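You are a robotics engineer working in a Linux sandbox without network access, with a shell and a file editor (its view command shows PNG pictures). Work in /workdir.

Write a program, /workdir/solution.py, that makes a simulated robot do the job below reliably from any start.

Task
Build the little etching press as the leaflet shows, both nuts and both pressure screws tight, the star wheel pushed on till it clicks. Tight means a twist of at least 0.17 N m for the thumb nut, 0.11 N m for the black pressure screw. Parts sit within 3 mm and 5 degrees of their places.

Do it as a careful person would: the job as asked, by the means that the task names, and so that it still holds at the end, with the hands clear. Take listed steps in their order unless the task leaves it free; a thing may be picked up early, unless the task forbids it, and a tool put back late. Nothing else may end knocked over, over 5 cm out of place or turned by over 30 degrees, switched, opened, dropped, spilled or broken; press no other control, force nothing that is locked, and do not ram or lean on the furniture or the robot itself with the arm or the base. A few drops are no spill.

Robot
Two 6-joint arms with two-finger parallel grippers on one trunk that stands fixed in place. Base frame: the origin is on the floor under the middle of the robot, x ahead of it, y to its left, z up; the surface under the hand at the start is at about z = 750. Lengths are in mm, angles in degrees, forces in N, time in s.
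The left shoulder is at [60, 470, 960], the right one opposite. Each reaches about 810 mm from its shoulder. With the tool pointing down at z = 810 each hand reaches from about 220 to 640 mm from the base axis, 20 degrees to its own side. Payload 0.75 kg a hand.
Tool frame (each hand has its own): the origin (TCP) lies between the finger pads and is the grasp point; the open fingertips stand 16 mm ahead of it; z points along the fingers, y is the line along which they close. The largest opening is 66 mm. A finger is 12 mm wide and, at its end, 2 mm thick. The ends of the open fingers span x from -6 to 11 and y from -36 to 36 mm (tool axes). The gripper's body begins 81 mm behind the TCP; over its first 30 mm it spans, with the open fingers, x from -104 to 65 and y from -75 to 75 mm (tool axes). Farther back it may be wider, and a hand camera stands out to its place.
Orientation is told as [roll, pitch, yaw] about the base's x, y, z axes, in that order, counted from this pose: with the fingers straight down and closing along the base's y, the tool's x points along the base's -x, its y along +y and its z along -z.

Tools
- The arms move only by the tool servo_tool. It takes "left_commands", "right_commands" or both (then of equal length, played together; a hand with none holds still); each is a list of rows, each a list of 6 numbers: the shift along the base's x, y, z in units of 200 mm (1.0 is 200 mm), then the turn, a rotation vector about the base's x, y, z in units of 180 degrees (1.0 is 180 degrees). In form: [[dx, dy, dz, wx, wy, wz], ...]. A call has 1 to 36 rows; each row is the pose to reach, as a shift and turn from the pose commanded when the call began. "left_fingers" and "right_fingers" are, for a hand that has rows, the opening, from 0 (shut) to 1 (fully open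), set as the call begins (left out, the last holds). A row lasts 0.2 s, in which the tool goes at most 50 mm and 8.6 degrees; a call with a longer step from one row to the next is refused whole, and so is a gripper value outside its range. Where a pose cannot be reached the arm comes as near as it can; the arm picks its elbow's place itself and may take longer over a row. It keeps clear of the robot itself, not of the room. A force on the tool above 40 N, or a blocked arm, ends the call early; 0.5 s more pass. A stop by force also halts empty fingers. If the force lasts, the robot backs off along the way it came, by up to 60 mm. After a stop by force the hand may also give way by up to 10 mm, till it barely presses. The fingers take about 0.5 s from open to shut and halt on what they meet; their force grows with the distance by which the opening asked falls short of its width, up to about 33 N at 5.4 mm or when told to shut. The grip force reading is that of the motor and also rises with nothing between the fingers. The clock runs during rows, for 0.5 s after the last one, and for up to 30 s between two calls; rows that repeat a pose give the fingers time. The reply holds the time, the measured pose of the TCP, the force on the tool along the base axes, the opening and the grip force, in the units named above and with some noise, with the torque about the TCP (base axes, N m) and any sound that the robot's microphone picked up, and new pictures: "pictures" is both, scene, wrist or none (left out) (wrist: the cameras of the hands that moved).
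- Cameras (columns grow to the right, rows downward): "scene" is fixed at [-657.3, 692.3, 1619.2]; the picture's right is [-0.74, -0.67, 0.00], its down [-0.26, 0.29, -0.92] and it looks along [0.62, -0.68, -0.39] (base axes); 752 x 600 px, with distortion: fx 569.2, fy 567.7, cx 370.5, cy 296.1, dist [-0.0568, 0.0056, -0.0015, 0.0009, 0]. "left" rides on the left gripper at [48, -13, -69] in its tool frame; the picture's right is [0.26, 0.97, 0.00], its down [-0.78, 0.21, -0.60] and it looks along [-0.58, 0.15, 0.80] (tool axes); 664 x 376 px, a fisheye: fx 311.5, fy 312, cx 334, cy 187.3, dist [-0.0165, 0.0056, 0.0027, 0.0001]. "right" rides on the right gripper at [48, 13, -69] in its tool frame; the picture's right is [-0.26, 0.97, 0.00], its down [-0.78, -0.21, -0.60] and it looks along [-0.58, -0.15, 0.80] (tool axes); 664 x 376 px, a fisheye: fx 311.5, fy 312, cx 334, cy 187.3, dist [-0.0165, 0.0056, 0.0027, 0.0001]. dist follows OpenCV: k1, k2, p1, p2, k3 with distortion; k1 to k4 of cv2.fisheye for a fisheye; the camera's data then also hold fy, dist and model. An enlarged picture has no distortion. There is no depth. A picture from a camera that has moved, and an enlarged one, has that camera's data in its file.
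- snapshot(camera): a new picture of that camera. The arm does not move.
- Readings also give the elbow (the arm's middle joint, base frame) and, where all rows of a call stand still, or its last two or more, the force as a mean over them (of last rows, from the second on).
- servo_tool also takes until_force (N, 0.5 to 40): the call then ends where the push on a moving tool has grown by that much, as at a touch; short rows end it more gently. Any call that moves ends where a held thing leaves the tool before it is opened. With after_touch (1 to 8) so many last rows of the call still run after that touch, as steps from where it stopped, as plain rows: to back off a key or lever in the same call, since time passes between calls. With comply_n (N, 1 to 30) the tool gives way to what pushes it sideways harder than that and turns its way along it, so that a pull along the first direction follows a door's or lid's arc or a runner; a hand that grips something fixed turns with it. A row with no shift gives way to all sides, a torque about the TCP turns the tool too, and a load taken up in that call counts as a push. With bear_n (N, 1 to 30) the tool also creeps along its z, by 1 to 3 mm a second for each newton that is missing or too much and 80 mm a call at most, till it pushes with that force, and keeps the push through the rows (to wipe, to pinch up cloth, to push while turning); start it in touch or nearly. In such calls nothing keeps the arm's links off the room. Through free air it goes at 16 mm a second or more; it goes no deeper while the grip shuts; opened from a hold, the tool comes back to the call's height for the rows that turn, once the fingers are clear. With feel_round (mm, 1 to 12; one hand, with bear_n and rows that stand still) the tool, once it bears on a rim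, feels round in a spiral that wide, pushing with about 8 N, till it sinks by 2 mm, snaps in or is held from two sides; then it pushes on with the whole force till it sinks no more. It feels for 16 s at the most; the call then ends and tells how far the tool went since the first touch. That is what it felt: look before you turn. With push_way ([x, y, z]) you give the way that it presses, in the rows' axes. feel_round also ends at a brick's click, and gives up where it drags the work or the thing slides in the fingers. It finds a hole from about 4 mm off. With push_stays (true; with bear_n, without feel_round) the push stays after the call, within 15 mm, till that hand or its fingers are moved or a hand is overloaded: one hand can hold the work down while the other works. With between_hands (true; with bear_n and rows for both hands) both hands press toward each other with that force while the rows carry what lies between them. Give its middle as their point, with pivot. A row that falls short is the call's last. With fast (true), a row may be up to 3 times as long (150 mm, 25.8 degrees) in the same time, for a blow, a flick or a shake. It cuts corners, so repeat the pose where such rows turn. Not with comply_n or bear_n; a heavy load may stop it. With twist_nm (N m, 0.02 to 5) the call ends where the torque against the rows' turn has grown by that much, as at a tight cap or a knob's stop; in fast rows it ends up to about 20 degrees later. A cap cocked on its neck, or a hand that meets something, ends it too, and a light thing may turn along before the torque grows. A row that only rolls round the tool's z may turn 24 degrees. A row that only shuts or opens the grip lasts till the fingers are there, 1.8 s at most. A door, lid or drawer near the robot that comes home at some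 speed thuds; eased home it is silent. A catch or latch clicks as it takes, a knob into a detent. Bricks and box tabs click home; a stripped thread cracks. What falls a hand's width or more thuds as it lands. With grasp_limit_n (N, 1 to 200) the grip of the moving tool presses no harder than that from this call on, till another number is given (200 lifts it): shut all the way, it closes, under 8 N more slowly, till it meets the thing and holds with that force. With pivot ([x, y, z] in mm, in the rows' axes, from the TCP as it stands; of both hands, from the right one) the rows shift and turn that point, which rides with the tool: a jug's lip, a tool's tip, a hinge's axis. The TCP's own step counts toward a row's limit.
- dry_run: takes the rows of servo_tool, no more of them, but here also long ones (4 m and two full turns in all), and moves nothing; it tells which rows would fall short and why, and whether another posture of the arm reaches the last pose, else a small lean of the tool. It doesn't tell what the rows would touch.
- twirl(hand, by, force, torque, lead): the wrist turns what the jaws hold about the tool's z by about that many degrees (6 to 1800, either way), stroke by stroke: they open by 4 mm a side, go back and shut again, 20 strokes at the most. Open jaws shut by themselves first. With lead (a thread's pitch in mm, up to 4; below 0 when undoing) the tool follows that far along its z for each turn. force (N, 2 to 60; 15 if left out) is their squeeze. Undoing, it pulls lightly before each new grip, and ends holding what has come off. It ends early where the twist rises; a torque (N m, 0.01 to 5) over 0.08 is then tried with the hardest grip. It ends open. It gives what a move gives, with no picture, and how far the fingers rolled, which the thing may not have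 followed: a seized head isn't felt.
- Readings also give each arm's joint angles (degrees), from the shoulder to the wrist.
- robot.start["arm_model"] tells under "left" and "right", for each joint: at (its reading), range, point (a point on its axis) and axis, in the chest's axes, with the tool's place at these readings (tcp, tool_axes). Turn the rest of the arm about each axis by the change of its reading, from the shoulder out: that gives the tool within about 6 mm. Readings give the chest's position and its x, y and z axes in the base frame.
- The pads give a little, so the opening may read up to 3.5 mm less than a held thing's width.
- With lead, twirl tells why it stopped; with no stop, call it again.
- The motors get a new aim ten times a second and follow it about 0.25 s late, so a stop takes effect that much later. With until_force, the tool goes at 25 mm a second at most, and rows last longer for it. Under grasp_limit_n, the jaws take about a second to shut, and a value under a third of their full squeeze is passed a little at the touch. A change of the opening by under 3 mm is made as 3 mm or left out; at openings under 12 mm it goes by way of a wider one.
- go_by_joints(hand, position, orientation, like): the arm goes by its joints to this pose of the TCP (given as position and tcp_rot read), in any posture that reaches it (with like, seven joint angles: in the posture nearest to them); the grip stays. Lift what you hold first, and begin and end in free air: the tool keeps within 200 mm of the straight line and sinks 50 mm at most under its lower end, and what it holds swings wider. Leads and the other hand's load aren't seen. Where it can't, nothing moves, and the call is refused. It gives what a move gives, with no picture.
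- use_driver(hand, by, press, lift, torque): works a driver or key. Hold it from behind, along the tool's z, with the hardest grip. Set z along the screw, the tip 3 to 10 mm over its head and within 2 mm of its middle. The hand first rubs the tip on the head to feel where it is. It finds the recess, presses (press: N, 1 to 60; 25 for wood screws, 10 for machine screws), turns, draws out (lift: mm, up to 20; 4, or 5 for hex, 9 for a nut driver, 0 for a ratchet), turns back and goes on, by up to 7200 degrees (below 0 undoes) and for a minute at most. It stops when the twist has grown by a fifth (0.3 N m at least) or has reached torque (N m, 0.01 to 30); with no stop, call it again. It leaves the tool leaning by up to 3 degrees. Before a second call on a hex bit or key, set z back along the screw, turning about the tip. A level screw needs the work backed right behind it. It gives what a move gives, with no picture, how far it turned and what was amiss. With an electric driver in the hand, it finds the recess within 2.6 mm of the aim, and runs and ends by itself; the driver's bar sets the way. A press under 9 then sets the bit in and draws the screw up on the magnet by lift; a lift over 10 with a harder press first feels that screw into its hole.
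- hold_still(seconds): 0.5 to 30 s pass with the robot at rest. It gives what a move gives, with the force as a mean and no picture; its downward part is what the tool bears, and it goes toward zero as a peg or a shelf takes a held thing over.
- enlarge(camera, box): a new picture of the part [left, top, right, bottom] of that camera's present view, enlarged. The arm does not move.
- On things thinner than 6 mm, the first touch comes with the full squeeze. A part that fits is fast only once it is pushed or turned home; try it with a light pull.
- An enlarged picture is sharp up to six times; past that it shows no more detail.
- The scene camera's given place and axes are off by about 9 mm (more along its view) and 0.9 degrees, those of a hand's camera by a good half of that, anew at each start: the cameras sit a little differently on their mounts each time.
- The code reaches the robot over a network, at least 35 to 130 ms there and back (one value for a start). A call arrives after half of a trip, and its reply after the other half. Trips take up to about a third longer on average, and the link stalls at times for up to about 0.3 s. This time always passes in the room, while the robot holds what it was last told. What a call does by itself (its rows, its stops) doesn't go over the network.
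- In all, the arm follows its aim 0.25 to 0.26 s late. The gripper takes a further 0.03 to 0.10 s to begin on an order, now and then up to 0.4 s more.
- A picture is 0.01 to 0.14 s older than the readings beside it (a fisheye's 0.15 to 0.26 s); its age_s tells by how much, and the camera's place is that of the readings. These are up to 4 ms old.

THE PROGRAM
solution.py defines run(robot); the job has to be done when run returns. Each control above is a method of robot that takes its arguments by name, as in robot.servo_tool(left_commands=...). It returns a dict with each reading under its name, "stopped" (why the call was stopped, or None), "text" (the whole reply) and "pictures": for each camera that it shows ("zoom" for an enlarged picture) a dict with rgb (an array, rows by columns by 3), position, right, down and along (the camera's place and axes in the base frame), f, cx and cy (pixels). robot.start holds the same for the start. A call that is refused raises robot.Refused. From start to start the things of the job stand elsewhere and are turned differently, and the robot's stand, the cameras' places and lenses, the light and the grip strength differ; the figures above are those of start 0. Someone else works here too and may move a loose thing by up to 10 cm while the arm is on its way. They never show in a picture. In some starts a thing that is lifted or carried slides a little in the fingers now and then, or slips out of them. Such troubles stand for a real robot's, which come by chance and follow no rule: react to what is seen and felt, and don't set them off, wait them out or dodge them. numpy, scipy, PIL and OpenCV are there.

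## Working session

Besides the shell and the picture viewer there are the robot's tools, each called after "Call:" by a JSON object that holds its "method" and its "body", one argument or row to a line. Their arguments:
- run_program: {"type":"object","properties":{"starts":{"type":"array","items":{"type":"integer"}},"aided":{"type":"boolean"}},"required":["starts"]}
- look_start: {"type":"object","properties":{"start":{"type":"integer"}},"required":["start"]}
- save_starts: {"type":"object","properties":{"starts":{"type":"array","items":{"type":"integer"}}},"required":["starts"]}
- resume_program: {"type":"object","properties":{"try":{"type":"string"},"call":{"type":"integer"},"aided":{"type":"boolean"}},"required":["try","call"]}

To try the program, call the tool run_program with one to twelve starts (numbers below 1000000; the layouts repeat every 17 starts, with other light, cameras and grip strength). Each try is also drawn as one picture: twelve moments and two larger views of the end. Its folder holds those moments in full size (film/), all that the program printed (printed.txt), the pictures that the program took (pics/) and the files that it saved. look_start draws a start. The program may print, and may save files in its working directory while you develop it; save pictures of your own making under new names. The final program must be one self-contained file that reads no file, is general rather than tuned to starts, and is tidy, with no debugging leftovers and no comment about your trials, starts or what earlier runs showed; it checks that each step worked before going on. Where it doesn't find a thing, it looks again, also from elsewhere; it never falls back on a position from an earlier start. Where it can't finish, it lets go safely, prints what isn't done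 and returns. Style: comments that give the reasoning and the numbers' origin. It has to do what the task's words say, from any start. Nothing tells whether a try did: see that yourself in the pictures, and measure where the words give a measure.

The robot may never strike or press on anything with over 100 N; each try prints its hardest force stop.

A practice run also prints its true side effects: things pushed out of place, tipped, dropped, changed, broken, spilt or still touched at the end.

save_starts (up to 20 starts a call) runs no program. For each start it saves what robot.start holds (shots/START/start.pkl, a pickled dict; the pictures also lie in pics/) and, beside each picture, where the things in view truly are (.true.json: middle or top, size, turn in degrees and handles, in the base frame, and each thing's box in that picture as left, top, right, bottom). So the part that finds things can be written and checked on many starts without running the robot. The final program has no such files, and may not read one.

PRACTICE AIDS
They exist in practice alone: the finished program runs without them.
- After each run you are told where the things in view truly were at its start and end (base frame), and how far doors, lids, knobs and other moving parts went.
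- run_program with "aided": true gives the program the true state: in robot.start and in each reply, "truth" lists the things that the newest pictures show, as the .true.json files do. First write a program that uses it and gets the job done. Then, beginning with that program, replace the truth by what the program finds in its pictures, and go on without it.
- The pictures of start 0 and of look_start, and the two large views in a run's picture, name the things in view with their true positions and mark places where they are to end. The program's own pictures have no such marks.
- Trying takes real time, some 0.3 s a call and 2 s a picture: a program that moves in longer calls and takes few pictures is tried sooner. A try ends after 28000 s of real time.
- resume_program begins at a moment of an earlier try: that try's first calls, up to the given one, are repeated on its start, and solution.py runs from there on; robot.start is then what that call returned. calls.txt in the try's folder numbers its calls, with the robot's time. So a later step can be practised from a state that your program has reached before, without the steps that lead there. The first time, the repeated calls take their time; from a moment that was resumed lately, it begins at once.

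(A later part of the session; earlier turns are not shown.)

```bash
cd /workdir; cat src/50_site.py src/55_bearings.py
```

```text
# ---------------------------------------------------------------------------------------------
# What stands where, and paths that keep clear of it.
# ---------------------------------------------------------------------------------------------
class Site:
    """A map of the greatest height at each millimetre: all obstacles count as solid down to the table."""
    CORNER, SIZE = np.array([-500, -850]), np.array([900, 1700])

    def __init__(self, solids):
        self.heights = np.full(self.SIZE, TABLE_TOP, np.float32)
        x0, x1, y0, y1 = BOARD - np.repeat(self.CORNER, 2)
        self.heights[x0:x1, y0:y1] = BOARD_TOP
        self.widened = {}
        for shape, T in solids:
            for body, planes in zip(shape.bodies, np.split(shape.planes, shape.first[1:])):
                self.add(at(T, body), planes @ inv(T))

    def add(self, corners, planes):
        lo = np.clip(np.floor(corners[:, :2].min(0) - self.CORNER), 0, self.SIZE - 1).astype(int)
        hi = np.clip(np.ceil(corners[:, :2].max(0) - self.CORNER) + 1, 1, self.SIZE).astype(int)
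        x, y = np.ogrid[lo[0]:hi[0], lo[1]:hi[1]]
        top, bottom = corners[:, 2].max(), corners[:, 2].min()
        for a, b, c, d in planes:
            room = .3 - (a * (x + self.CORNER[0]) + b * (y + self.CORNER[1]) + d)
            if c > -1e-3:
                top = np.minimum(top, room / max(c, 1e-3))
            else:
                bottom = np.maximum(bottom, room / c)
        patch = self.heights[lo[0]:hi[0], lo[1]:hi[1]]
        np.maximum(patch, np.where(top >= bottom, top, TABLE_TOP), out=patch)

    def over(self, P, margin):
        """How high the points are over the highest thing within margin mm of them."""
        if margin not in self.widened:
            self.widened[margin] = cv2.dilate(self.heights, np.ones((2 * margin + 1,) * 2)).astype(np.float16)
        i = np.clip(P[..., 0] + (.5 - self.CORNER[0]), 0, self.SIZE[0] - 1).astype(np.int32)
        j = np.clip(P[..., 1] + (.5 - self.CORNER[1]), 0, self.SIZE[1] - 1).astype(np.int32)
        return P[..., 2] - self.widened[margin][i, j]

    def room(self, arm, tools, opening, carried=None, wide=False, least=0):
        """By how much each tool pose could sink before the hand comes too near to something: within a
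        millimetre at the fingertips for careful moves; quick ones stray by up to a centimetre. Below
        `least` the answer is not worked out fully."""
        tips, roots = both_fingers(TIP_SKIN, opening), both_fingers(ROOT_SKIN, opening)
        groups = [(arm.skin, 6, 3), (tips, 1, 0), (roots, 4, 2)] + [(carried, 1, 0)] * (carried is not None)
        room = np.full(len(tools), np.inf)
        for some in (slice(0, None, 13), slice(None)):
            for points, margin, height in groups:
                left = np.flatnonzero(room > least)
                for i in np.array_split(left, len(left) // 300 + 1):
                    P = at(tools[i], points[some])
                    over = self.over(P, margin + 10 * wide) - height - 12 * wide
                    if wide:        # also over the tallest loose part, wherever someone may have put it
                        over = np.minimum(over, P[..., 2] - 44)
                    room[i] = np.minimum(room[i], over.min(1))
        return room

    def leeway(self, arm, q, wide, least=0):
        """The room in each posture, for the hand with its present opening and load."""
        carried = arm.held and at(arm.held.grip, arm.held.kind.shape.P[::3])
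        return self.room(arm, arm.tool(q), arm.opening, carried, wide, least)

    def clears(self, arm, q, wide):
        return self.leeway(arm, q, wide) > 0


def strain(q):
    """A cost that keeps postures away from the joints' ends, the stretched elbow and the straight wrist."""
    near = np.maximum(0, 1 - np.minimum(q - LOWEST, HIGHEST - q) / [10, 9, 10, 25, 18, 25])
    return np.where(reachable(q), (2 * near ** 2).sum(-1), np.inf)


def effort(a, b):
    """About the seconds that a move between two postures takes."""
    return (np.abs(a - b) / [25, 25, 35, 40, 40, 40]).max(-1)


def ways_up(arm, site, q):
    """Chains of postures from q to where the hand has room all round, each with its cost. They go
    straight up and then tip the upper arm back, which lifts the hand even at full stretch."""
    line = np.vstack([q, arm.joints(pose(np.outer(np.arange(10, 131, 10), Z)) @ arm.tool(q))])
    smooth = 1 + np.cumprod(reachable(line[1:]) & (abs(np.diff(line, axis=0)).max(1) < 20)).sum()
    lifts, ways = np.array([0, 2, 4, 7, 10, 14, 19, 26]), []
    for n in {1, min(4, smooth), smooth}:
        bend = line[n - 1]
        tops = np.maximum(bend - np.outer(lifts, np.eye(6)[1]), np.minimum(LOWEST, bend))
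        free = site.clears(arm, tops, True)
        if free.any():
            room = site.leeway(arm, between(bend, tops[free][0], .5), False, -np.inf)
            if room.min() >= min(0, room[0]):
                ways += [(n + lift, np.vstack([line[:n], top])) for lift, top in zip(lifts[free], tops[free])]
    return ways


def find_way(arm, site, goal):
    """Rows from here to the goal: slowly up, quickly across, slowly down."""
    downs = ways_up(arm, site, goal)
    pairs = [(i + j, up, down) for i, up in ways_up(arm, site, arm.q) for j, down in downs]
    pairs.sort(key=lambda pair: pair[0])
    for i in np.unique(np.geomspace(1, len(pairs), 70).round().astype(int)) if pairs else ():      # low ones first
        _, up, down = pairs[i - 1]
        if site.clears(arm, between(up[-1], down[-1], 1.2), True).all():
            legs = (up, 24), (np.array([up[-1], down[-1]]), 42), (down[::-1], 20)
            return np.vstack([paced(chain, pace) for chain, pace in legs if np.ptp(chain, axis=0).any()] + [goal])
    return None


def travel(arm, site, goal, then=()):
    """A move through free air. False where there is no way, or where the robot itself is in it or in
    that of the postures that are to follow."""
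    path = find_way(arm, site, goal)
    if path is None:
        note('no way', arm.q, goal)  # DEV
        return False
    if not arm.anchored and site.clears(arm, arm.q[None], True)[0]:
        arm.anchor()
    trial = arm.rows(arm.aims(np.array([*path[::-1][::len(path) // 33 + 1][::-1], *then]))[0])
    text = arm.robot.dry_run(**{arm.name + '_commands': trial})['text']
    if 'every row' not in text:
        note('dry run refuses', arm.q, goal, len(trial), text)  # DEV
        return False
    arm.bias = arm.bias * .5
    arm.follow(path, rest=4)
    return True


def views(arm, site, target, distances, lowest=45, count=500):
    """Postures that show the target between the open fingers, from at least `lowest` degrees up."""
    random = np.random.default_rng(int(arm.reply['t'] * 10))
    spin, roll = random.uniform(-180, 180, (2, count))
    slant = np.degrees(np.arccos(random.uniform(np.sin(np.radians(lowest)), 1, count)))
    # The fingers take up the picture's lower half, so the target is put 8 degrees above its middle.
    cameras = pose(target) @ turn(Z, spin) @ turn(Y, 180 - slant) @ turn(Z, roll) \
        @ pose(-random.uniform(*distances, count)[:, None] * Z) @ turn(X, -8)
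    q = arm.joints(cameras @ inv(arm.mount()))
    q = q[strain(q) < 1]
    return q[site.clears(arm, q, True)]


def travel_to_best(arm, site, postures, costs):
    costs = costs + effort(postures, arm.q) + strain(postures)
    return any(np.isfinite(costs[i]) and travel(arm, site, postures[i]) for i in np.argsort(costs)[:8])


def park(arm, site):
    """Draws the hand up and back, as far out to its own side as there is room."""
    outward = np.array([25, 10, -5, -20, -35]).repeat(2)
    q = np.array([[np.sign(arm.shoulder[1, 3]) * a, -15, 110, 0, 80, arm.q[5] * (k % 2)] for k, a in enumerate(outward)])
    costs = np.where(site.clears(arm, q, True), -outward, np.inf)
    if effort(q[costs == costs.min()], arm.q).min() > .3:
        travel_to_best(arm, site, q, costs)


# ---------------------------------------------------------------------------------------------
# Finding the frame, and calibrating an arm on it.
# ---------------------------------------------------------------------------------------------
def green_patches(picture):
    """The middles of green patches on the table that are large enough for the frame, largest first."""
    mask = cv2.morphologyEx(picture.colour('green').astype(np.uint8), cv2.MORPH_OPEN, np.ones((5, 5)))
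    _, _, stats, centres = cv2.connectedComponentsWithStats(mask)
    spots = picture.on_plane(centres[1:], 30)
    areas = stats[1:, 4] * (length(spots - picture.camera[:3, 3]) / picture.f[0]) ** 2
    return [spots[i] for i in np.argsort(-areas) if areas[i] > 4000 and length(spots[i] - picture.camera[:3, 3]) < 750]


def match_frame(picture, poses, within):
    """The fit of the frame that starts from one of these poses, if there is a sure one."""
    fits = []
    for T in [poses[0], *slide(FRAME, poses, picture, within)[1][:5]]:
        for span in (4, 10):
            fit = Fit(FRAME, T, picture, [20, 20, 20, 6, 6, 6], span)
            fits.append(Fit(FRAME, fit.T, picture, [20, 20, 20, 6, 6, 6], 2.5))
        best = max(fits, key=lambda fit: fit.score)
        if best.score > .72:
            break
    note('frame', len(poses), [round(float(f.score), 2) for f in fits], best.count, as_step(best.T))  # DEV
    return best if best.score > .62 and best.count > 500 else None


def find_frame(arm, site):
    """Looks for the frame and makes it the origin of this arm's world."""
    random = np.random.default_rng(0)
    for y in (0, 200, -200, 0, 350, -350):
        spot = np.array([0, y, 30.])
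        for _ in range(3):
            q = views(arm, site, spot, (300, 380), 40, 1500)
            q = q[at(arm.tool(q), arm.skin)[..., 0].max(1) < max(spot[0], -50) + 70]     # short of the leaflet
            if not travel_to_best(arm, site, q, angle(arm.camera(q)[:, :3, 0], Y) / 20):
                break
            picture = arm.snapshot()
            patches = green_patches(picture)
            if not patches:
                break
            spot = patches[0]
            # The hand may be tilted by several degrees; the nameplate faces the robot more or less.
            poses = pose(spot) @ step(random.normal(size=(200, 6)) * [0, 0, 10, 4, 4, 10]) @ pose(-30 * Z)
            fit = match_frame(picture, poses, 40)
            if fit:
                yaw = np.degrees(np.arctan2(fit.T[1, 0], fit.T[0, 0]))
                move = inv(pose(fit.T[:3, 3] * [1, 1, 0]) @ turn(Z, yaw * (abs(yaw) > 12)))
                arm.told_foot, picture.camera, fit.T = move @ arm.told_foot, move @ picture.camera, move @ fit.T
                arm.calibrate(picture, fit)
                return
    raise Trouble(f'the {arm.name} hand cannot find the press frame')


def calibrate(arm, site):
    """Looks at the frame from the postures that tell most about the arm's errors. Nine such sights
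    leave about 0.3 mm of doubt."""
    random = np.random.default_rng(0)
    noise = np.diag(np.square([.2, .2, .3, .08, .08, .06]))
    grey = np.array(grid(range(-130, 101, 15), range(-170, 171, 15), [BOARD_TOP]))     # the board tells the cast
    tried, casts = [arm.q], []
    while len(arm.sights) < 9 and len(tried) < 20:
        rough = len(arm.sights) < 3
        q = views(arm, site, FRAME.middle - 15 * Z, (290, 400) if rough else (215, 380), 42, 2000)
        q = q[at(arm.tool(q), np.vstack([arm.skin, FINGERTIP]))[..., 2].min(1) > (185 if rough else 145)]
        J = arm.camera_slopes(q)
        gain = np.linalg.slogdet(np.eye(6) + J @ arm.doubt @ np.swapaxes(J, 1, 2) @ np.linalg.inv(noise))[1]
        again = np.exp(-effort(q[:, None], np.array(tried)) ** 2).sum(1)
        moved = len(q) and travel_to_best(arm, site, q, 5 * again - 2.5 * gain / (gain.std() + 1e-9))
        tried.append(arm.q)
        if moved:
            picture = arm.zoom(FRAME.middle - 15 * Z, 125)
            J = arm.camera_slopes(picture.q[None])[0]
            guesses = np.vstack([np.zeros(6), random.multivariate_normal(np.zeros(6), J @ arm.doubt @ J.T, 80)])
            fit = match_frame(picture, step(guesses), abs(guesses).max())
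            if fit:
                arm.calibrate(picture, fit)
                uv = picture.pixels(grey[~FRAME.hides(grey, picture.camera[:3, 3])])
                casts += list(picture.sample(picture.blurred(2), uv[picture.shows(uv)]) + 1)
    if len(arm.sights) < 6:
        raise Trouble(f'the {arm.name} hand sees the frame too seldom to be calibrated')
    arm.skin = hand_skin(arm.told_mount[:3, 3], arm.mount()[:3, 3])
    arm.cast = np.median(casts / np.mean(casts, 1, keepdims=True), 0)
```

```bash
cd /workdir; cat src/60_search.py src/70_plan.py
```

```text
# ---------------------------------------------------------------------------------------------
# Finding the loose parts and keeping track of them.
# ---------------------------------------------------------------------------------------------
class Part:
    def __init__(self, kind, T, fit=None):
        self.kind, self.T, self.fit = kind, T, fit
        self.grip = self.width = None       # while it is held: its pose in the tool's axes, its width there
        self.untouched, self.seated, self.clicked = True, False, False
        self.entry = 12.                    # how far it has to be lifted to be free

    def middle(self):
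        return at(self.T, self.kind.shape.middle)

    def covers(self, P, grow=3):
        return self.kind.shape.holds(at(inv(self.T), np.atleast_2d(P)), grow)

    def meets(self, other):
        inner = at(other.T, .8 * other.kind.shape.corners + .2 * other.kind.shape.middle)
        return self.covers(inner, 0).mean() > .1 or self.covers(other.middle(), 0)[0]


def convincing(kind, fit, picture):
    """Whether the fit is the part. Glare can hide its colour, so a very clear outline does without."""
    uv = picture.pixels(at(fit.T, kind.tinted))
    uv = uv[picture.shows(uv)]
    tinted = len(uv) and picture.sample(picture.colour(kind.colour), uv).mean() > .5
    return fit.score > (kind.sure if tinted else max(kind.sure, .72)) and fit.weakest > .28


def in_view(shape, T, picture, blockers=()):
    """The share of the shape's edges that the picture shows."""
    P = at(T, shape.sketch(at(inv(T), picture.camera[:3, 3]))[0])
    seen = picture.shows(picture.pixels(P))
    for other, place in blockers:
        seen &= ~other.hides(at(inv(place), P), at(inv(place), picture.camera[:3, 3]))
    return seen.mean()


def on_table(P):
    """Where a part could lie: the table ends 35 mm before the board, and the leaflet stands behind it."""
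    x, y = P[..., 0], abs(P[..., 1])
    return (x > BOARD[0] - 35) & (x < np.where(y > 215, 320, 143)) & (y < REACH - 40)


def guesses(kind, spot, picture, within):
    """The likeliest poses of such a part near the spot, with their scores, best first."""
    flat = kind.lying(7.5 if kind.shape.radius > 40 else 15)
    around = np.array(grid([-1, 1], [-1, 1], [0]))
    levels = ground(spot + around * min(kind.shape.radius + 4, 45))
    poses = [pose(z * Z) @ flat for z in {*levels, *(levels + kind.raised * (levels == BOARD_TOP))}]
    if np.ptp(levels) and not kind.raised:      # it may lean on the board's edge, one end on the table
        leaning = turn(np.cross(levels @ around, Z), np.degrees(np.arctan(np.c_[[2.5, 4.5, 6.5]] / kind.shape.radius * 1.4)))
        poses += list(pose((TABLE_TOP + 5) * Z) @ leaning @ flat)
    return slide(kind.shape, pose(spot * [1, 1, 0]) @ np.vstack(poses), picture, within)


def fit_lying(kind, T, picture, span, blockers=(), thorough=False):
    """Fits a part that lies on something. Near the board's edge it may be well tilted."""
    at_edge = np.ptp(ground(at(T, kind.shape.corners * 1.2))) > 0 and not kind.raised
    doubt = [10, 10, 3, 8, 8, 10] if at_edge else [10, 10, 1, 4, 4, 10] if kind is SCREW else [10, 10, 1, 1, 1, 10]
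    fit = Fit(kind.shape, T, picture, doubt, span, blockers)
    return polish(kind.shape, fit, picture, doubt, blockers, T) if thorough and fit.score > .4 else fit


def seeds(picture, kinds):
    """Spots worth a closer look, each with the kinds that could lie there."""
    eye, found = picture.camera[:3, 3], []
    for colour in {kind.colour for kind in kinds} - {'pale'} | ({'black'} if STAR in kinds else set()):
        mask = cv2.morphologyEx(picture.colour(colour).astype(np.uint8), cv2.MORPH_CLOSE, np.ones((3, 3)))
        _, _, stats, centres = cv2.connectedComponentsWithStats(cv2.morphologyEx(mask, cv2.MORPH_OPEN, np.ones((4, 4))))
        spots = picture.on_plane(centres[1:], 5)
        for spot, area in zip(spots, stats[1:, 4] * (length(spots - eye) / picture.f[0]) ** 2):
            rivals = [k for k in KINDS if ('black' if k is STAR else k.colour) == colour      # the star by its hub
                      and 60 < area < 3 * k.shape.radius ** 2 + 300 and (k is not BUSH or ground(spot) == BOARD_TOP)]
            if set(rivals) & set(kinds) and on_table(spot) and length(spot - eye) < 450:
                if max(guesses(k, spot, picture, 16 + k.shape.radius / 4)[0][0] for k in rivals) > .3:
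                    found.append((spot, rivals))
    # Steel and felt have no colour to go by, so their outlines are tried all over the picture.
    pale = [k for k in KINDS if k.colour == 'pale']
    cells = np.array(grid(range(-220, 320, 60), range(-660, 680, 60), [10.]))
    cells = cells[picture.shows(picture.pixels(cells), 20) & (length(cells - eye) < 430) & on_table(cells)]
    for kind in [k for k in pale if k in kinds]:
        hits = [slide(kind.shape, pose(cell * [1, 1, 0]) @ kind.lying(7.5), picture, 36) for cell in cells]
        for _, poses in sorted(hits, key=lambda hit: -hit[0][0])[:kind.count + 2]:
            fit = Fit(kind.shape, poses[0], picture, [10, 10, 6, 1, 1, 10], 7)
            if fit.score > kind.sure and on_table(at(fit.T, .8 * kind.shape.corners)).all():
                found.append((at(fit.T, kind.shape.middle), pale))
    return sorted(found, key=lambda seed: length(seed[0] - eye))


class Bench:
    """The two arms, and all that is known to stand before them."""

    def __init__(self, robot):
        self.arms = [Arm(robot, 'left'), Arm(robot, 'right')]
        self.parts, self.frame = [], SAME
        self.fixtures = [(LEAFLET, SAME), (walls(REACH), SAME)]
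        self.failures = []      # (arm, tool pose) of tries that went wrong, so that the next try differs
        self.trying, self.lost_at = None, np.zeros(3)

    def solids(self, without=None):
        return [(FRAME, self.frame)] + [(p.kind.shape, p.T) for p in self.parts if p is not without and p.grip is None]

    def site(self, without=None, also=()):
        stands = [(p.kind.stand, p.T) for p in self.parts if p.kind.raised and p.untouched]
        return Site([*self.solids(without), *self.fixtures, *stands, *also])

    def blockers(self, part, eye):
        """The solids that may hide some of the part from the eye."""
        shape = part.kind.shape
        sight = between(part.middle(), eye, 15)
        return [(other, T) for other, T in self.solids(part)
                if length(sight - at(T, other.middle)).min() < other.radius + shape.radius]

    def missing(self):
        return [k for k in KINDS if sum(p.kind is k for p in self.parts) < k.count]

    def use(self, arm):
        """Takes the other arm out of this one's way."""
        for other in self.arms:
            if other is not arm:
                park(other, self.site())
        return arm

    def get_bearings(self):
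        """Until the frame is found, the hands stay over anything that could stand on the table, and
        hardly farther out than the shoulders."""
        unknown = Site([(Shape([box(-499, 399, -849, 849, 0, 140)], pitch=900), SAME), (walls(520), SAME)])
        left, right = self.arms
        park(left, unknown)
        for arm in (right, left):
            find_frame(arm, unknown)
            calibrate(arm, self.site())
            park(arm, self.site())
        a, b = (at(arm.told_foot, arm.errors[:3]) for arm in self.arms)
        base = pose((a + b) / 2) @ turn(Z, np.degrees(np.arctan2(b[0] - a[0], a[1] - b[1]))) \
            @ pose(-(left.shoulder + right.shoulder)[:3, 3] / 2)
        self.fixtures.append((PLATFORM, base))
        note('base', as_step(base))  # DEV

    def move_frame(self, T):
        T = pose(T[:3, 3] * [1, 1, 0]) @ turn(Z, np.degrees(np.arctan2(T[1, 0], T[0, 0])))
        for part in self.parts:
            if part.seated:
                part.T = T @ inv(self.frame) @ part.T
        self.frame = T

    def track_frame(self, arm, insist=False):
        """The frame stands loose, and a few newtons make it creep. This looks where it is now, if it is
        in view; where it is not as expected, from farther off. True if the hand has stayed where it was."""
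        shape = CAPPED if any(p.seated and p.kind is CROSSHEAD for p in self.parts) else FRAME
        for tries in range(4):
            picture = arm.zoom(at(self.frame, FRAME.middle), 180) if tries else arm.snapshot()
            built = [(p.kind.shape, p.T) for p in self.parts if p.seated and p.kind is not CROSSHEAD]
            if arm.held:
                built.append((arm.held.kind.shape, arm.tool(picture.q) @ arm.held.grip))
            starts = [(self.frame, span) for span in (1.5, 5)]
            if tries:
                starts += [(T, 5) for T in slide(shape, self.frame @ turn(Z, np.arange(-30, 31, 3)), picture, 110)[1][:6]]
            fits = [Fit(shape, T, picture, [span, span, .3, .1, .1, span], span, built) for T, span in starts]
            fit = max(fits, key=lambda fit: fit.score)
            note('  track', [round(float(f.score), 2) for f in fits], fit.count, as_step(fit.T), truth(arm, Kind('frame', 1, FRAME, '', [], [], []), fit.T))  # DEV
            keep(picture, shape, fit.T, 'track', built, self.frame)  # DEV
            if fit.score > .5 and fit.count > 150:
                self.move_frame(fit.T)
                return tries == 0
            if fits[0].count < 250 and not (insist or tries):
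                return True
            site = self.site()
            q = views(arm, site, at(self.frame, FRAME.middle), (280, 380), 40, 1000)
            travel_to_best(arm, site, q, 3 * (effort(q, arm.q) < 1))
        raise Trouble('the press frame cannot be made out')

    def match(self, kind, spot, picture, within):
        """The part of that kind that the picture shows near the spot, if it does."""
        scores, poses = guesses(kind, spot, picture, within)
        frame = [(FRAME, self.frame)] if length(spot) < 260 else []
        fits = [fit_lying(kind, T, picture, 4, frame) for T in poses[:5][scores[:5] > .28]]
        if fits:
            fits.append(fit_lying(kind, max(fits, key=lambda fit: fit.evidence).T, picture, 1, frame, True))
        fits = [fit for fit in fits if convincing(kind, fit, picture) and in_view(kind.shape, fit.T, picture, frame) > .8]
        best = max(fits, key=lambda fit: fit.evidence, default=None)
        return best and Part(kind, best.T, best)

    def adopt(self, part, picture):
        """Notes the part, unless something known explains that place in the picture as well."""
        known = [p for p in self.parts if p.grip is None and (p.meets(part) or part.meets(p))]
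        if any(p.seated or fit_lying(p.kind, p.T, picture, 3).evidence > .97 * part.fit.evidence for p in known):
            return
        note('  adopt', part.kind.name, part.middle(), part.fit.score, int(part.fit.evidence), [p.kind.name for p in known])  # DEV
        self.parts = [p for p in self.parts if p not in known] + [part]

    def identify(self, arm, spot, rivals):
        """Has a closer look at the spot and notes the parts that explain it best."""
        picture = arm.zoom(spot, max(k.shape.radius for k in rivals) + 22)
        found = [self.match(kind, spot, picture, 16 + kind.shape.radius / 4) for kind in rivals]
        note('identify', spot, [(k.name[:5], p and (round(float(p.fit.score), 2), int(p.fit.evidence))) for k, p in zip(rivals, found)])  # DEV
        for part in sorted(filter(None, found), key=lambda p: -p.fit.evidence):
            self.adopt(part, picture)

    def scan(self, arm, picture, kinds):
        """Looks through a picture for parts of these kinds that are not yet known."""
        done = []
        for spot, rivals in seeds(picture, kinds):
            sight = between(spot - 15 * unit(picture.camera[:3, 3] - spot), spot + 45 * unit(picture.camera[:3, 3] - spot), 3)
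            known = [p for p in self.parts if p.grip is None and (p.seated or p.fit.score > .58) and p.covers(sight).any()]
            if not (any(p.kind in rivals or p.kind.shape.radius > 40 for p in known) or FRAME.holds(at(inv(self.frame), sight), 2).any()
                    or any(length(spot - s) < 15 and r == rivals for s, r in done)):
                done.append((spot, rivals))
                self.identify(arm, spot, rivals)

    def look_over(self, arm, spot, kinds):
        """Searches the table round the spot from high enough to pass over anything unknown."""
        site = self.site()
        q = views(self.use(arm), site, spot, (260, 320), 45, 2000)
        q = q[at(arm.tool(q), np.vstack([arm.skin, FINGERTIP]))[..., 2].min(1) > 140]
        if travel_to_best(arm, site, q, angle(arm.camera(q)[:, :3, 2], -Z) / 8):
            self.scan(arm, arm.snapshot(), kinds)

    def nearest_arm(self, spot):
        return min(self.arms, key=lambda arm: length(spot - arm.told_foot[:3, 3]))

    def survey(self):
        """Each hand looks over its side of the table; while something is missing, also between those
        looks and farther out."""
        for k, y in enumerate(range(480, -481, -160)):
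            for x in (-180, 50)[::(-1) ** k]:
                self.look_over(self.nearest_arm(np.array([x, y, 0])), np.array([x, y, 0.]), KINDS)
        self.search(lambda: [k for k in self.missing() if k is not BUSH], self.arms[1].tool()[:3, 3])

    def search(self, wanted, near):
        """Looks from ever new places, beginning near that point, until no kind is wanted any more."""
        spots = np.array(grid([-200, -70, 60, 200], range(-560, 561, 160), [0.]))
        spots = list(np.vstack([near * [1, 1, 0], spots[on_table(spots)]]))
        while wanted() and spots:
            near = spots.pop(np.argmin(length(np.array(spots) - near)))
            self.look_over(self.nearest_arm(near), near, wanted())

    def lose(self, part):
        if not part.seated:
            self.parts.remove(part)
            self.lost_at = part.middle()

    def loose(self, kind):
        """The parts of that kind that are yet to be built in, the surest ones if too many were seen.
        It searches for them first if need be."""
        for _ in range(2):
            self.search(lambda: [kind] if kind in self.missing() else [], self.lost_at)
        parts = [p for p in self.parts if p.kind is kind]
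        parts = [p for p in sorted(parts, key=lambda p: -p.fit.score - p.seated)[:kind.count] if not p.seated]
        if not parts:
            raise Hopeless(f'the {kind.name} is nowhere to be seen')
        return parts


# ---------------------------------------------------------------------------------------------
# Choosing arm and grip. Where no single grip serves both to take a part and to seat it, the part
# is put down on the way, turned over or nearer to the other arm, and taken anew.
# ---------------------------------------------------------------------------------------------
BACK = 30.      # the open hand comes and goes along its own axis from this far
SPARE = 10.     # and opens this much wider than the part
LEG = 5.        # the cost of one more putting down and taking up, in the units of strain()


class Places:
    """Poses at which a part may be taken or let go, with a cost for each. It comes and goes along
    `way`, and is free of everything `entry` mm out. For a seat, `home` is where it is to end, `within`
    so many mm and degrees; it may take a `push` (N) to get there."""

    def __init__(self, poses, entry=12., costs=0., way=Z, home=None, within=(2.6, 4), push=0):
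        self.poses, self.way, self.home, self.within, self.push = np.reshape(poses, (-1, 4, 4)), way, home, within, push
        self.out = np.outer(np.broadcast_to(entry, len(self.poses)) + 14, way)
        self.costs = np.broadcast_to(costs, len(self.poses))

    def on(self, T):
        """These seats, with the frame at T."""
        return Places(T @ self.poses, length(self.out) - 14, self.costs, T[:3, :3] @ self.way, T @ self.home,
                      self.within, self.push)


def rate(bench, arm, site, alike, places, grips, widths):
    """By place and grip (a tool pose in the part's axes): the cost, and the tool's pose."""
    tools = places.poses[:, None, None] @ alike @ grips[:, None]
    lean, tilt = angle(tools[..., :3, 2], -Z), abs(angle(tools[..., :3, 1], Z) - 90)
    cost = (lean / 60) ** 2 + (tilt / (25 if places.home is None else 45)) ** 2 + places.costs[:, None, None]
    cost += np.maximum(0, -tools[..., 2, 0]) ** 2       # a camera under the hand sees little of the place
    index = np.argwhere((lean < 88) & (tilt < 58))
    i, j, k = index.T
    T, sums = tools[i, j, k], cost[i, j, k]
    q = arm.joints(T)
    sums += strain(q)
    if places.push:     # the posture that gives way least can push hardest
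        sums += .35 * length((forward(q + arm.yielding(q, -places.push * places.way)) - forward(q))[:, :3, 3])
    for out, back in ((1, 0), (.5, 0), (0, BACK)):
        ok = np.isfinite(sums)
        other = arm.joints(pose(out * places.out[i[ok]]) @ T[ok] @ pose(-back * Z))
        sums[ok] += np.where(abs(other - q[ok]).max(-1) < 70, .3 * strain(other), np.inf)
    for width in np.unique(widths):
        for back, spare in ((0, SPARE), (0, 0), (8, SPARE), (18, SPARE), (BACK, SPARE)):
            ok = np.isfinite(sums) & (widths[j] == width)
            room = site.room(arm, T[ok] @ pose(-back * Z), min(width + spare, OPEN))
            sums[ok] += np.where(room > 0, .3 * (room < 1.5), np.inf)
    for culprit, failed in bench.failures:
        if culprit is arm:
            apart = length(T[:, :3, 3] - failed[:3, 3]) / 40 + length(T[:, :3, :3] - failed[:3, :3]).sum(-1)
            sums += 2.5 * np.exp(-apart ** 2)
    cost[:] = np.inf
    cost[i, j, k] = sums
    i, j = np.indices(cost.shape[:2])
    return cost.min(2), tools[i, j, cost.argmin(2)]


def free_poses(site, kind, middle):
    """Poses in which the part could be put down on the board: for each way of lying some roomy spots,
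    those near the middle between the arms first."""
    to_things = cv2.distanceTransform((site.heights <= BOARD_TOP).astype(np.uint8), cv2.DIST_L2, 3)
    to_edge = cv2.distanceTransform((site.heights > TABLE_TOP).astype(np.uint8), cv2.DIST_L2, 3)
    gaps = np.minimum(np.minimum(to_things, 3 * to_edge - 10), 45)
    spots, poses = np.array(grid(range(*BOARD[:2], 10), range(*BOARD[2:], 10), [BOARD_TOP])), []
    for T in kind.lying(30 if kind.shape.radius < 50 else 15, steady=True):
        outline = at(T, kind.shape.sketch(at(inv(T), 500 * Z))[0])[:, :2]
        P = spots[:, None, :2] + np.vstack([outline, outline[::2] / 2]) - site.CORNER
        room = gaps[tuple(P.astype(int).T)].min(0)
        merit = np.where(room > 9, room - length(spots - middle) / 12, -np.inf)
        for _ in range(9):
            if np.isfinite(merit.max()):
                poses.append(pose(spots[merit.argmax()]) @ T)
                merit[length(spots - poses[-1][:3, 3]) < 70] = -np.inf
    return poses


class Plan:
    """The cheapest way for a part to one of the seats, with at most two stops."""

    def __init__(self, bench, part, seats, shelves=()):
        self.bench, self.part, self.site = bench, part, bench.site(part)
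        self.seats, self.shelves, self.stops = seats, shelves, None
        never = np.full((1, 2, len(part.kind.grips)), np.inf)
        self.finish = np.vstack([never] + [self.table(seat.on(bench.frame)) for seat in seats]).min(0)

    def table(self, places):
        """The costs by place, arm and grip."""
        kind = self.part.kind
        return np.stack([rate(self.bench, arm, self.site, kind.alike, places, kind.grips, kind.widths)[0] + kind.risks
                         for arm in self.bench.arms], 1)

    def add_stops(self):
        """Works out what the rest of the way costs from each stop, and by each arm and grip."""
        kind = self.part.kind
        middle = sum(arm.told_foot[:3, 3] for arm in self.bench.arms) / 2 * [0, 1, 0] - 100 * X
        poses = free_poses(self.site, kind, middle)
        rolls = [kind.round * (abs(T[2, 2]) < .5) * (5 if kind.raised else 1.5) for T in poses] + [0] * len(self.shelves)
        poses = np.array([*poses, *self.shelves])
        tables = np.vstack([self.table(Places(some)) for some in np.array_split(poses, len(poses) // 40 + 1)])
        self.onward = self.finish
        for _ in range(2):
            rest = LEG + np.array(rolls) + (tables + self.onward).min((1, 2))
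            self.onward = np.minimum(self.finish, (tables + rest[:, None, None]).min(0))
        self.stops = Places(poses, costs=np.minimum(rest, 99))      # a useless stop still frees the hand

    def taking(self):
        """The cost, the arm to take the part with, the tool's pose in the part's axes, the width there."""
        kind, here = self.part.kind, Places(self.part.T, self.part.entry)
        first = self.table(here)[0]
        costs = first + self.finish
        if not costs.min() < first.min() + self.finish.min() + LEG:
            self.add_stops()
            costs = first + self.onward
        note('plan', kind.name, self.part.middle(), 'take', first.min(1), 'finish', self.finish.min(1), 'direct', (first + self.finish).min(1), 'best', costs.min(1))  # DEV
        i, j = np.unravel_index(costs.argmin(), costs.shape)
        arm = self.bench.arms[i]
        tool = rate(self.bench, arm, self.site, kind.alike, here, kind.grips[[j]], kind.widths[[j]])[1][0, 0]
        return costs.min(), arm, inv(self.part.T) @ tool, kind.widths[j]

    def putting(self, arm):
        """Where to put the part, as it really sits in the hand: the places, which of them, the tool's pose."""
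        part = self.part

        def best(places):
            costs, tools = rate(self.bench, arm, self.site, part.kind.alike, places, inv(part.grip)[None], np.r_[part.width])
            return costs.min(), places, costs.argmin(), tools[costs.argmin(), 0]

        self.site = self.bench.site(part)
        options = [best(seat.on(self.bench.frame)) for seat in self.seats]
        if self.stops is None and all(option[0] >= self.finish.min() + 2 * LEG for option in options):
            self.add_stops()
        if self.stops is not None:
            options.append(best(self.stops))
        cost, places, i, tool = min(options, key=lambda option: option[0])
        note('put', [round(float(o[0]), 1) for o in options], places.home is not None, places.poses[i][:3, 3], 'lean', angle(tool[:3, 2], -Z))  # DEV
        if not np.isfinite(cost):
            raise Trouble(f'there is no place for the {part.kind.name} as it is held')
        return places, i, tool
```

```bash
cd /workdir; cat src/80_handling.py
```

```text
# ---------------------------------------------------------------------------------------------
# Taking and putting.
# ---------------------------------------------------------------------------------------------
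def misfit(kind, T, goal):
    """How far the part at T is from the goal, in mm and degrees, whichever way round it lies."""
    turned = length(as_step(inv(goal @ kind.alike) @ T)[:, 3:]).min()
    if kind.round:
        turned = angle((goal @ kind.alike)[:, :3, 2], T[:3, 2]).min()
    return length(at(T, kind.shape.middle) - at(goal, kind.shape.middle)), turned


def locate(bench, arm, part, doubt):
    """Looks at a lying part from where the hand is, and corrects its pose. False if it is not there."""
    kind = part.kind
    picture = arm.look(kind.shape, part.T)
    blockers = bench.blockers(part, picture.camera[:3, 3])
    doubts = doubt * np.array([1, 1, 1, 1, 1, 1.5])
    fits = [Fit(kind.shape, part.T, picture, doubts, span, blockers) for span in (1, doubt, 2 * doubt)]
    fits.append(polish(kind.shape, max(fits, key=lambda fit: fit.score), picture, doubts, blockers, part.T))
    if fits[-1].score < .62 and doubt > 2:
        again = bench.match(kind, part.middle(), picture, 15)
        fits += [again.fit] if again else []
    fit = max(fits, key=lambda fit: fit.score)
    note('  locate', kind.name, [round(float(f.score), 2) for f in fits], fit.weakest, fit.count, 'moved', as_step(inv(part.T) @ fit.T), 'at', at(fit.T, kind.shape.middle), truth(arm, kind, fit.T))  # DEV
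    keep(picture, kind.shape, fit.T, 'locate', blockers, part.T)  # DEV
    if fit.score < kind.sure - .08 or fit.count < 30:
        return False
    part.T, part.fit = fit.T, fit
    return True


def unhidden(bench, part, eye):
    """The share of the part's edges that nothing hides from the eye."""
    P = at(part.T, part.kind.shape.sketch(at(inv(part.T), eye))[0])
    hidden = [shape.hides(at(inv(T), P), at(inv(T), eye)) for shape, T in bench.blockers(part, eye)]
    return 1 - np.any([np.zeros(len(P)), *hidden], 0).mean()


def view(bench, arm, part, tried=()):
    """Takes the hand to where it sees much of the part, away from the places already tried."""
    site = bench.site()
    q = views(bench.use(arm), site, part.middle(), np.array([110, 190]) + part.kind.shape.radius, 25)[:80]
    costs = [3 * any(length(eye - other) < 70 for other in tried) - 15 * unhidden(bench, part, eye)
             for eye in arm.camera(q)[:, :3, 3]]
    return travel_to_best(arm, site, q, np.array(costs))


def find_again(bench, arm, part):
    """Locates a part from where the hand is, or else from two places that show more of it."""
    tried = []
    while not locate(bench, arm, part, 4 if tried else 2):
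        tried.append(arm.camera()[:3, 3])
        if len(tried) > 2 or not view(bench, arm, part, tried):
            return False
    return True


def inspect(bench, arm):
    """Finds how the part sits in the hand. The pads centre it and square it; it may slide or swing between them."""
    part, shape = arm.held, arm.held.kind.shape
    if arm.width < part.width - 6:
        raise Trouble(f'the {part.kind.name} has left the hand')
    picture = arm.look(shape, arm.tool() @ part.grip)
    tool = arm.tool(picture.q)
    part.T = tool @ part.grip
    blockers, doubt, fits = bench.blockers(part, picture.camera[:3, 3]), [3, 1, 3, 2.5, 7, 2.5], []
    for slips in ([(0, 0, 0)], grid([-4, 0, 4], [-4, 0, 4], [-24, -12, 0, 12, 24])):
        for x, z, swing in slips:
            T = tool @ pose((x, 0, z + 10)) @ turn(Y, swing) @ pose(-10 * Z) @ part.grip
            fits += [Fit(shape, T, picture, doubt, span, blockers, axes=tool) for span in (.7, 2.5)]
        fit = max(fits, key=lambda fit: fit.score)
        fit = polish(shape, fit, picture, doubt, blockers, fit.T, tool)
        fits.append(fit)
        if fit.score > part.kind.sure + .08:
            break
    note('  inspect', part.kind.name, len(fits), fit.score, fit.count, 'slid', as_step(inv(tool) @ fit.T @ inv(part.grip)), 'w', arm.width, 'at', at(fit.T, shape.middle), truth(arm, part.kind, fit.T))  # DEV
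    keep(picture, shape, fit.T, 'inspect', blockers, part.T)  # DEV
    if fit.score < .4:
        raise Trouble(f'the {part.kind.name} cannot be made out in the hand')
    part.T, part.grip = fit.T, inv(tool) @ fit.T


def let_go(arm, width):
    """Opens a little and draws the hand back along its own axis."""
    arm.set_fingers(min(width + SPARE, OPEN))
    if arm.held:
        arm.held.grip = None
    arm.held, arm.bias = None, arm.bias * .5
    arm.glide(arm.tool() @ pose(-BACK * Z), rest=4, learn=0)


def shut_at(arm, T, width):
    """Brings the fingertips to within 2 mm of their place, if three tries do, and shuts them on a thing."""
    for _ in range(3):
        arm.glide(T, 4)
        note('  at', as_step(inv(T) @ arm.tool()))  # DEV
        if length(at(arm.tool(), FINGERTIP) - at(T, FINGERTIP)) < 2:
            break
    arm.set_fingers(0)
    arm.opening = width
    note('  shut', arm.width, width, arm.reply[arm.name + '_grasp_force'], as_step(inv(T) @ arm.tool()))  # DEV
    if not -5 < arm.width - width < 2.5:
        let_go(arm, max(width, arm.width))
        raise Trouble('the fingers have not shut squarely on the part')


def grasp(bench, arm, part, grip, width):
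    """Comes to the part along the tool's axis, looking twice on the way, and shuts the fingers on it."""
    kind, site, planned = part.kind, bench.site(), part.T
    bench.use(arm).set_fingers(min(width + SPARE, OPEN), grasp_limit_n=kind.squeeze)

    def short_of(back):
        return part.T @ grip @ pose(-back * Z)

    for back in (2 * BACK, BACK):
        line = arm.joints(np.array([short_of(b) for b in (BACK, back)]))
        if reachable(line).all() and np.ptp(line, axis=0).max() < 70 and site.clears(arm, line, False).all() \
                and travel(arm, site, line[-1], [arm.joints(short_of(0))]):
            break
    else:
        raise Trouble(f'there is no way to the {kind.name}')
    for back, doubt in ((20, 4), (7, 1.5)):
        if not locate(bench, arm, part, doubt):
            if not find_again(bench, arm, part):
                bench.lose(part)
            raise Trouble(f'the {kind.name} is not where it was')
        if length(as_step(inv(planned @ grip) @ part.T @ grip)) > 14:
            raise Trouble(f'the {kind.name} lies otherwise than was planned for')
        arm.glide(short_of(back), 8, rest=4)
        note('  near', back, as_step(inv(short_of(back)) @ arm.tool()))  # DEV
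    shut_at(arm, short_of(0), width)
    if part.untouched and kind.raised:
        bench.fixtures.append((kind.stand, part.T))
    slid = as_step(inv(arm.tool()) @ part.T @ grip) * [1, 0, 1, 0, 1, 0]      # the pads take out the rest
    part.grip, part.width, part.untouched, arm.held = step(slid) @ inv(grip), width, False, part


def take(bench, arm, part, grip, width):
    grasp(bench, arm, part, grip, width)
    for rise in (min(part.entry + 14, 30), part.entry - 16):     # the first is too short to lift the frame with it
        if rise > 0:
            lifted = pose(rise * Z) @ arm.tool()
            arm.glide(lifted, rest=4)
            if (lifted - arm.tool())[2, 3] > 16:
                arm.glide(arm.tool(), learn=0)
                let_go(arm, width)
                raise Trouble(f'the {part.kind.name} is stuck')
    inspect(bench, arm)


def line_up(bench, arm, plan):
    """Brings the held part before its place. Gives the places, the part's goal and its entry there."""
    part = arm.held
    for _ in range(4):
        places, i, tool = plan.putting(arm)
        bench.trying = arm, tool
        goal = tool @ part.grip
        if not travel(arm, plan.site, arm.joints(pose(places.out[i]) @ tool)):
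            raise Trouble(f'there is no way to bring the {part.kind.name}')
        inspect(bench, arm)
        if places.home is not None:
            before = bench.frame
            if not bench.track_frame(arm):
                continue
            places, goal = places.on(bench.frame @ inv(before)), bench.frame @ inv(before) @ goal
        if length(as_step(inv(tool) @ goal @ inv(part.grip))) < 4:
            return places, goal, length(places.out[i]) - 14
    raise Trouble(f'the {part.kind.name} keeps sliding in the fingers')


def gap(arm, goal, way):
    """How far the held part still has to go along the way."""
    middle = arm.held.kind.shape.middle
    return (at(arm.tool() @ arm.held.grip, middle) - at(goal, middle)) @ way


def feel_round(arm, goal, out, way):
    """With the part resting on a rim, aims it `out` mm from its goal and winds it round that line, by
    up to 2.5 mm and 1.2 degrees. The soft joints make the push a few newtons."""
    phase = np.linspace(0, 1, 32)
    size, u = np.minimum(1, np.minimum(1.5 * phase, 8 * (1 - phase))), unit(np.cross(way, Y))
    shifts = 2.5 * size[:, None] * at(turn(way, 1080 * phase), u)
    places = pose(goal[:3, 3] + out * way + shifts) @ turn(way, 1.2 * size * np.sin(47 * phase)) @ pose(R=goal[:3, :3])
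    arm.trace(places @ inv(arm.held.grip), learn=0)


def bring(arm, goal, out, way, learn=0., **options):
    """Moves the held part to `out` mm from its goal."""
    arm.glide(pose(out * way) @ goal @ inv(arm.held.grip), 5, learn=learn, **options)
    note('    in', out, at(arm.tool() @ arm.held.grip, arm.held.kind.shape.middle) - at(goal, arm.held.kind.shape.middle) - out * way, as_step(arm.tool() @ arm.held.grip @ inv(goal))[3:], np.array(arm.reply[arm.name + '_wrist_force']))  # DEV


def come_near(arm, goal, entry, way):
    """The joints' play leaves each move a little off, so the part nears the mouth in short moves that
    take out what the last one missed."""
    for out in (9, 6, 3.5):
        bring(arm, goal, entry + out, way, .5)


def settle(arm, goal):
    """For a part that nothing guides: each move misses by about 0.8 mm, so it moves till one does not."""
    for _ in range(7):
        miss = as_step(inv(goal) @ arm.tool() @ arm.held.grip)
        if length(miss[:2]) < .7 and abs(miss[5]) < .8:
            break
        bring(arm, goal, 0, Z, .5)


def insert(arm, goal, entry, way, leeway):
    """Moves the held part along the way, to within leeway of its goal."""
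    come_near(arm, goal, entry, way)
    for out in [*np.arange(entry - 7, 4, -22), .3]:
        bring(arm, goal, out, way, .3 * (1 < out < entry - 20))
        for lead in (1, 3):
            if gap(arm, goal, way) > out + min(leeway, 2.5):
                bring(arm, goal, out - lead, way)
        for _ in range(2):
            if gap(arm, goal, way) > out + leeway:
                feel_round(arm, goal, gap(arm, goal, way) - 6, way)
                note('    felt round', gap(arm, goal, way))  # DEV
                bring(arm, goal, out - 1, way)
        if gap(arm, goal, way) > out + leeway:
            raise Trouble(f'the {arm.held.kind.name} does not go in')


def put(bench, arm, places, goal, entry):
    """Puts the held part down there. True if that is its seat and it is seen to sit there."""
    part = arm.held
    leeway = 7 if places.home is None else min(4, entry - 2)
    try:
        insert(arm, goal, entry, places.way, leeway)
        inspect(bench, arm)
        if gap(arm, goal, places.way) > leeway + 1.5:
            raise Trouble(f'the {part.kind.name} has slid in the fingers instead of going in')
        if part.kind is FELT:
            settle(arm, goal)
    except Trouble:
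        bring(arm, goal, entry + 14, places.way, rest=4)
        raise
    let_go(arm, part.width)
    part.T, part.entry = goal, entry
    if places.home is not None:
        alike, home = places.home @ part.kind.alike, inv(bench.frame) @ places.home
        part.T, part.seated = alike[length(as_step(inv(alike) @ goal)[:, 3:]).argmin()], True
        part.entry += goal[2, 3] - part.T[2, 3]
        bench.track_frame(arm)
    if not find_again(bench, arm, part):
        part.seated = False
        bench.lose(part)
        raise Trouble(f'the {part.kind.name} is not where it was put')
    if part.seated:
        note('  seated', *misfit(part.kind, part.T, bench.frame @ home))  # DEV
        part.seated = np.less(misfit(part.kind, part.T, bench.frame @ home), places.within).all()
    return part.seated


def recover(bench):
    """After trouble: notes what has left a hand."""
    for arm in bench.arms:
        if arm.held:
            arm.call('hold_still', seconds=.5)
            if arm.width < arm.held.width - 6:
                arm.held.T = arm.tool() @ arm.held.grip
                bench.lose(arm.held)
                arm.held = None
                arm.set_fingers(20)
    if bench.trying:
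        bench.failures.append(bench.trying)
    bench.trying = None


def install(bench, kind, seats, shelves=(), finish=put, part=None):
    """Gets a part of that kind into one of the seats, by as many moves and tries as it takes. Once it
    has begun with a part it keeps to that one, which may be in the seat's way."""
    for _ in range(20):
        try:
            arm = next((arm for arm in bench.arms if arm.held), None)
            parts = [arm.held] if arm else [part] if part in bench.parts and not part.untouched else bench.loose(kind)
            plans = [Plan(bench, part, seats, shelves) for part in parts]
            plan, part = plans[0], parts[0]
            if not arm:
                (cost, arm, grip, width), plan = min(((p.taking(), p) for p in plans), key=lambda pair: pair[0][0])
                part = plan.part
                if not np.isfinite(cost):
                    bench.lose(part)
                    raise Trouble(f'no grip gets the {kind.name} to its seat')
                bench.trying = arm, part.T @ grip
                note('take', arm.name, kind.name, 'lean', angle((part.T @ grip)[:3, 2], -Z), 't', arm.reply['t'])  # DEV
                take(bench, arm, part, grip, width)
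            places, goal, entry = line_up(bench, arm, plan)
            if (put if places.home is None else finish)(bench, arm, places, goal, entry):
                return part
        except Trouble as trouble:
            note('TROUBLE', trouble)  # DEV
            recover(bench)
    raise Trouble(f'the {kind.name} is not in place')
```

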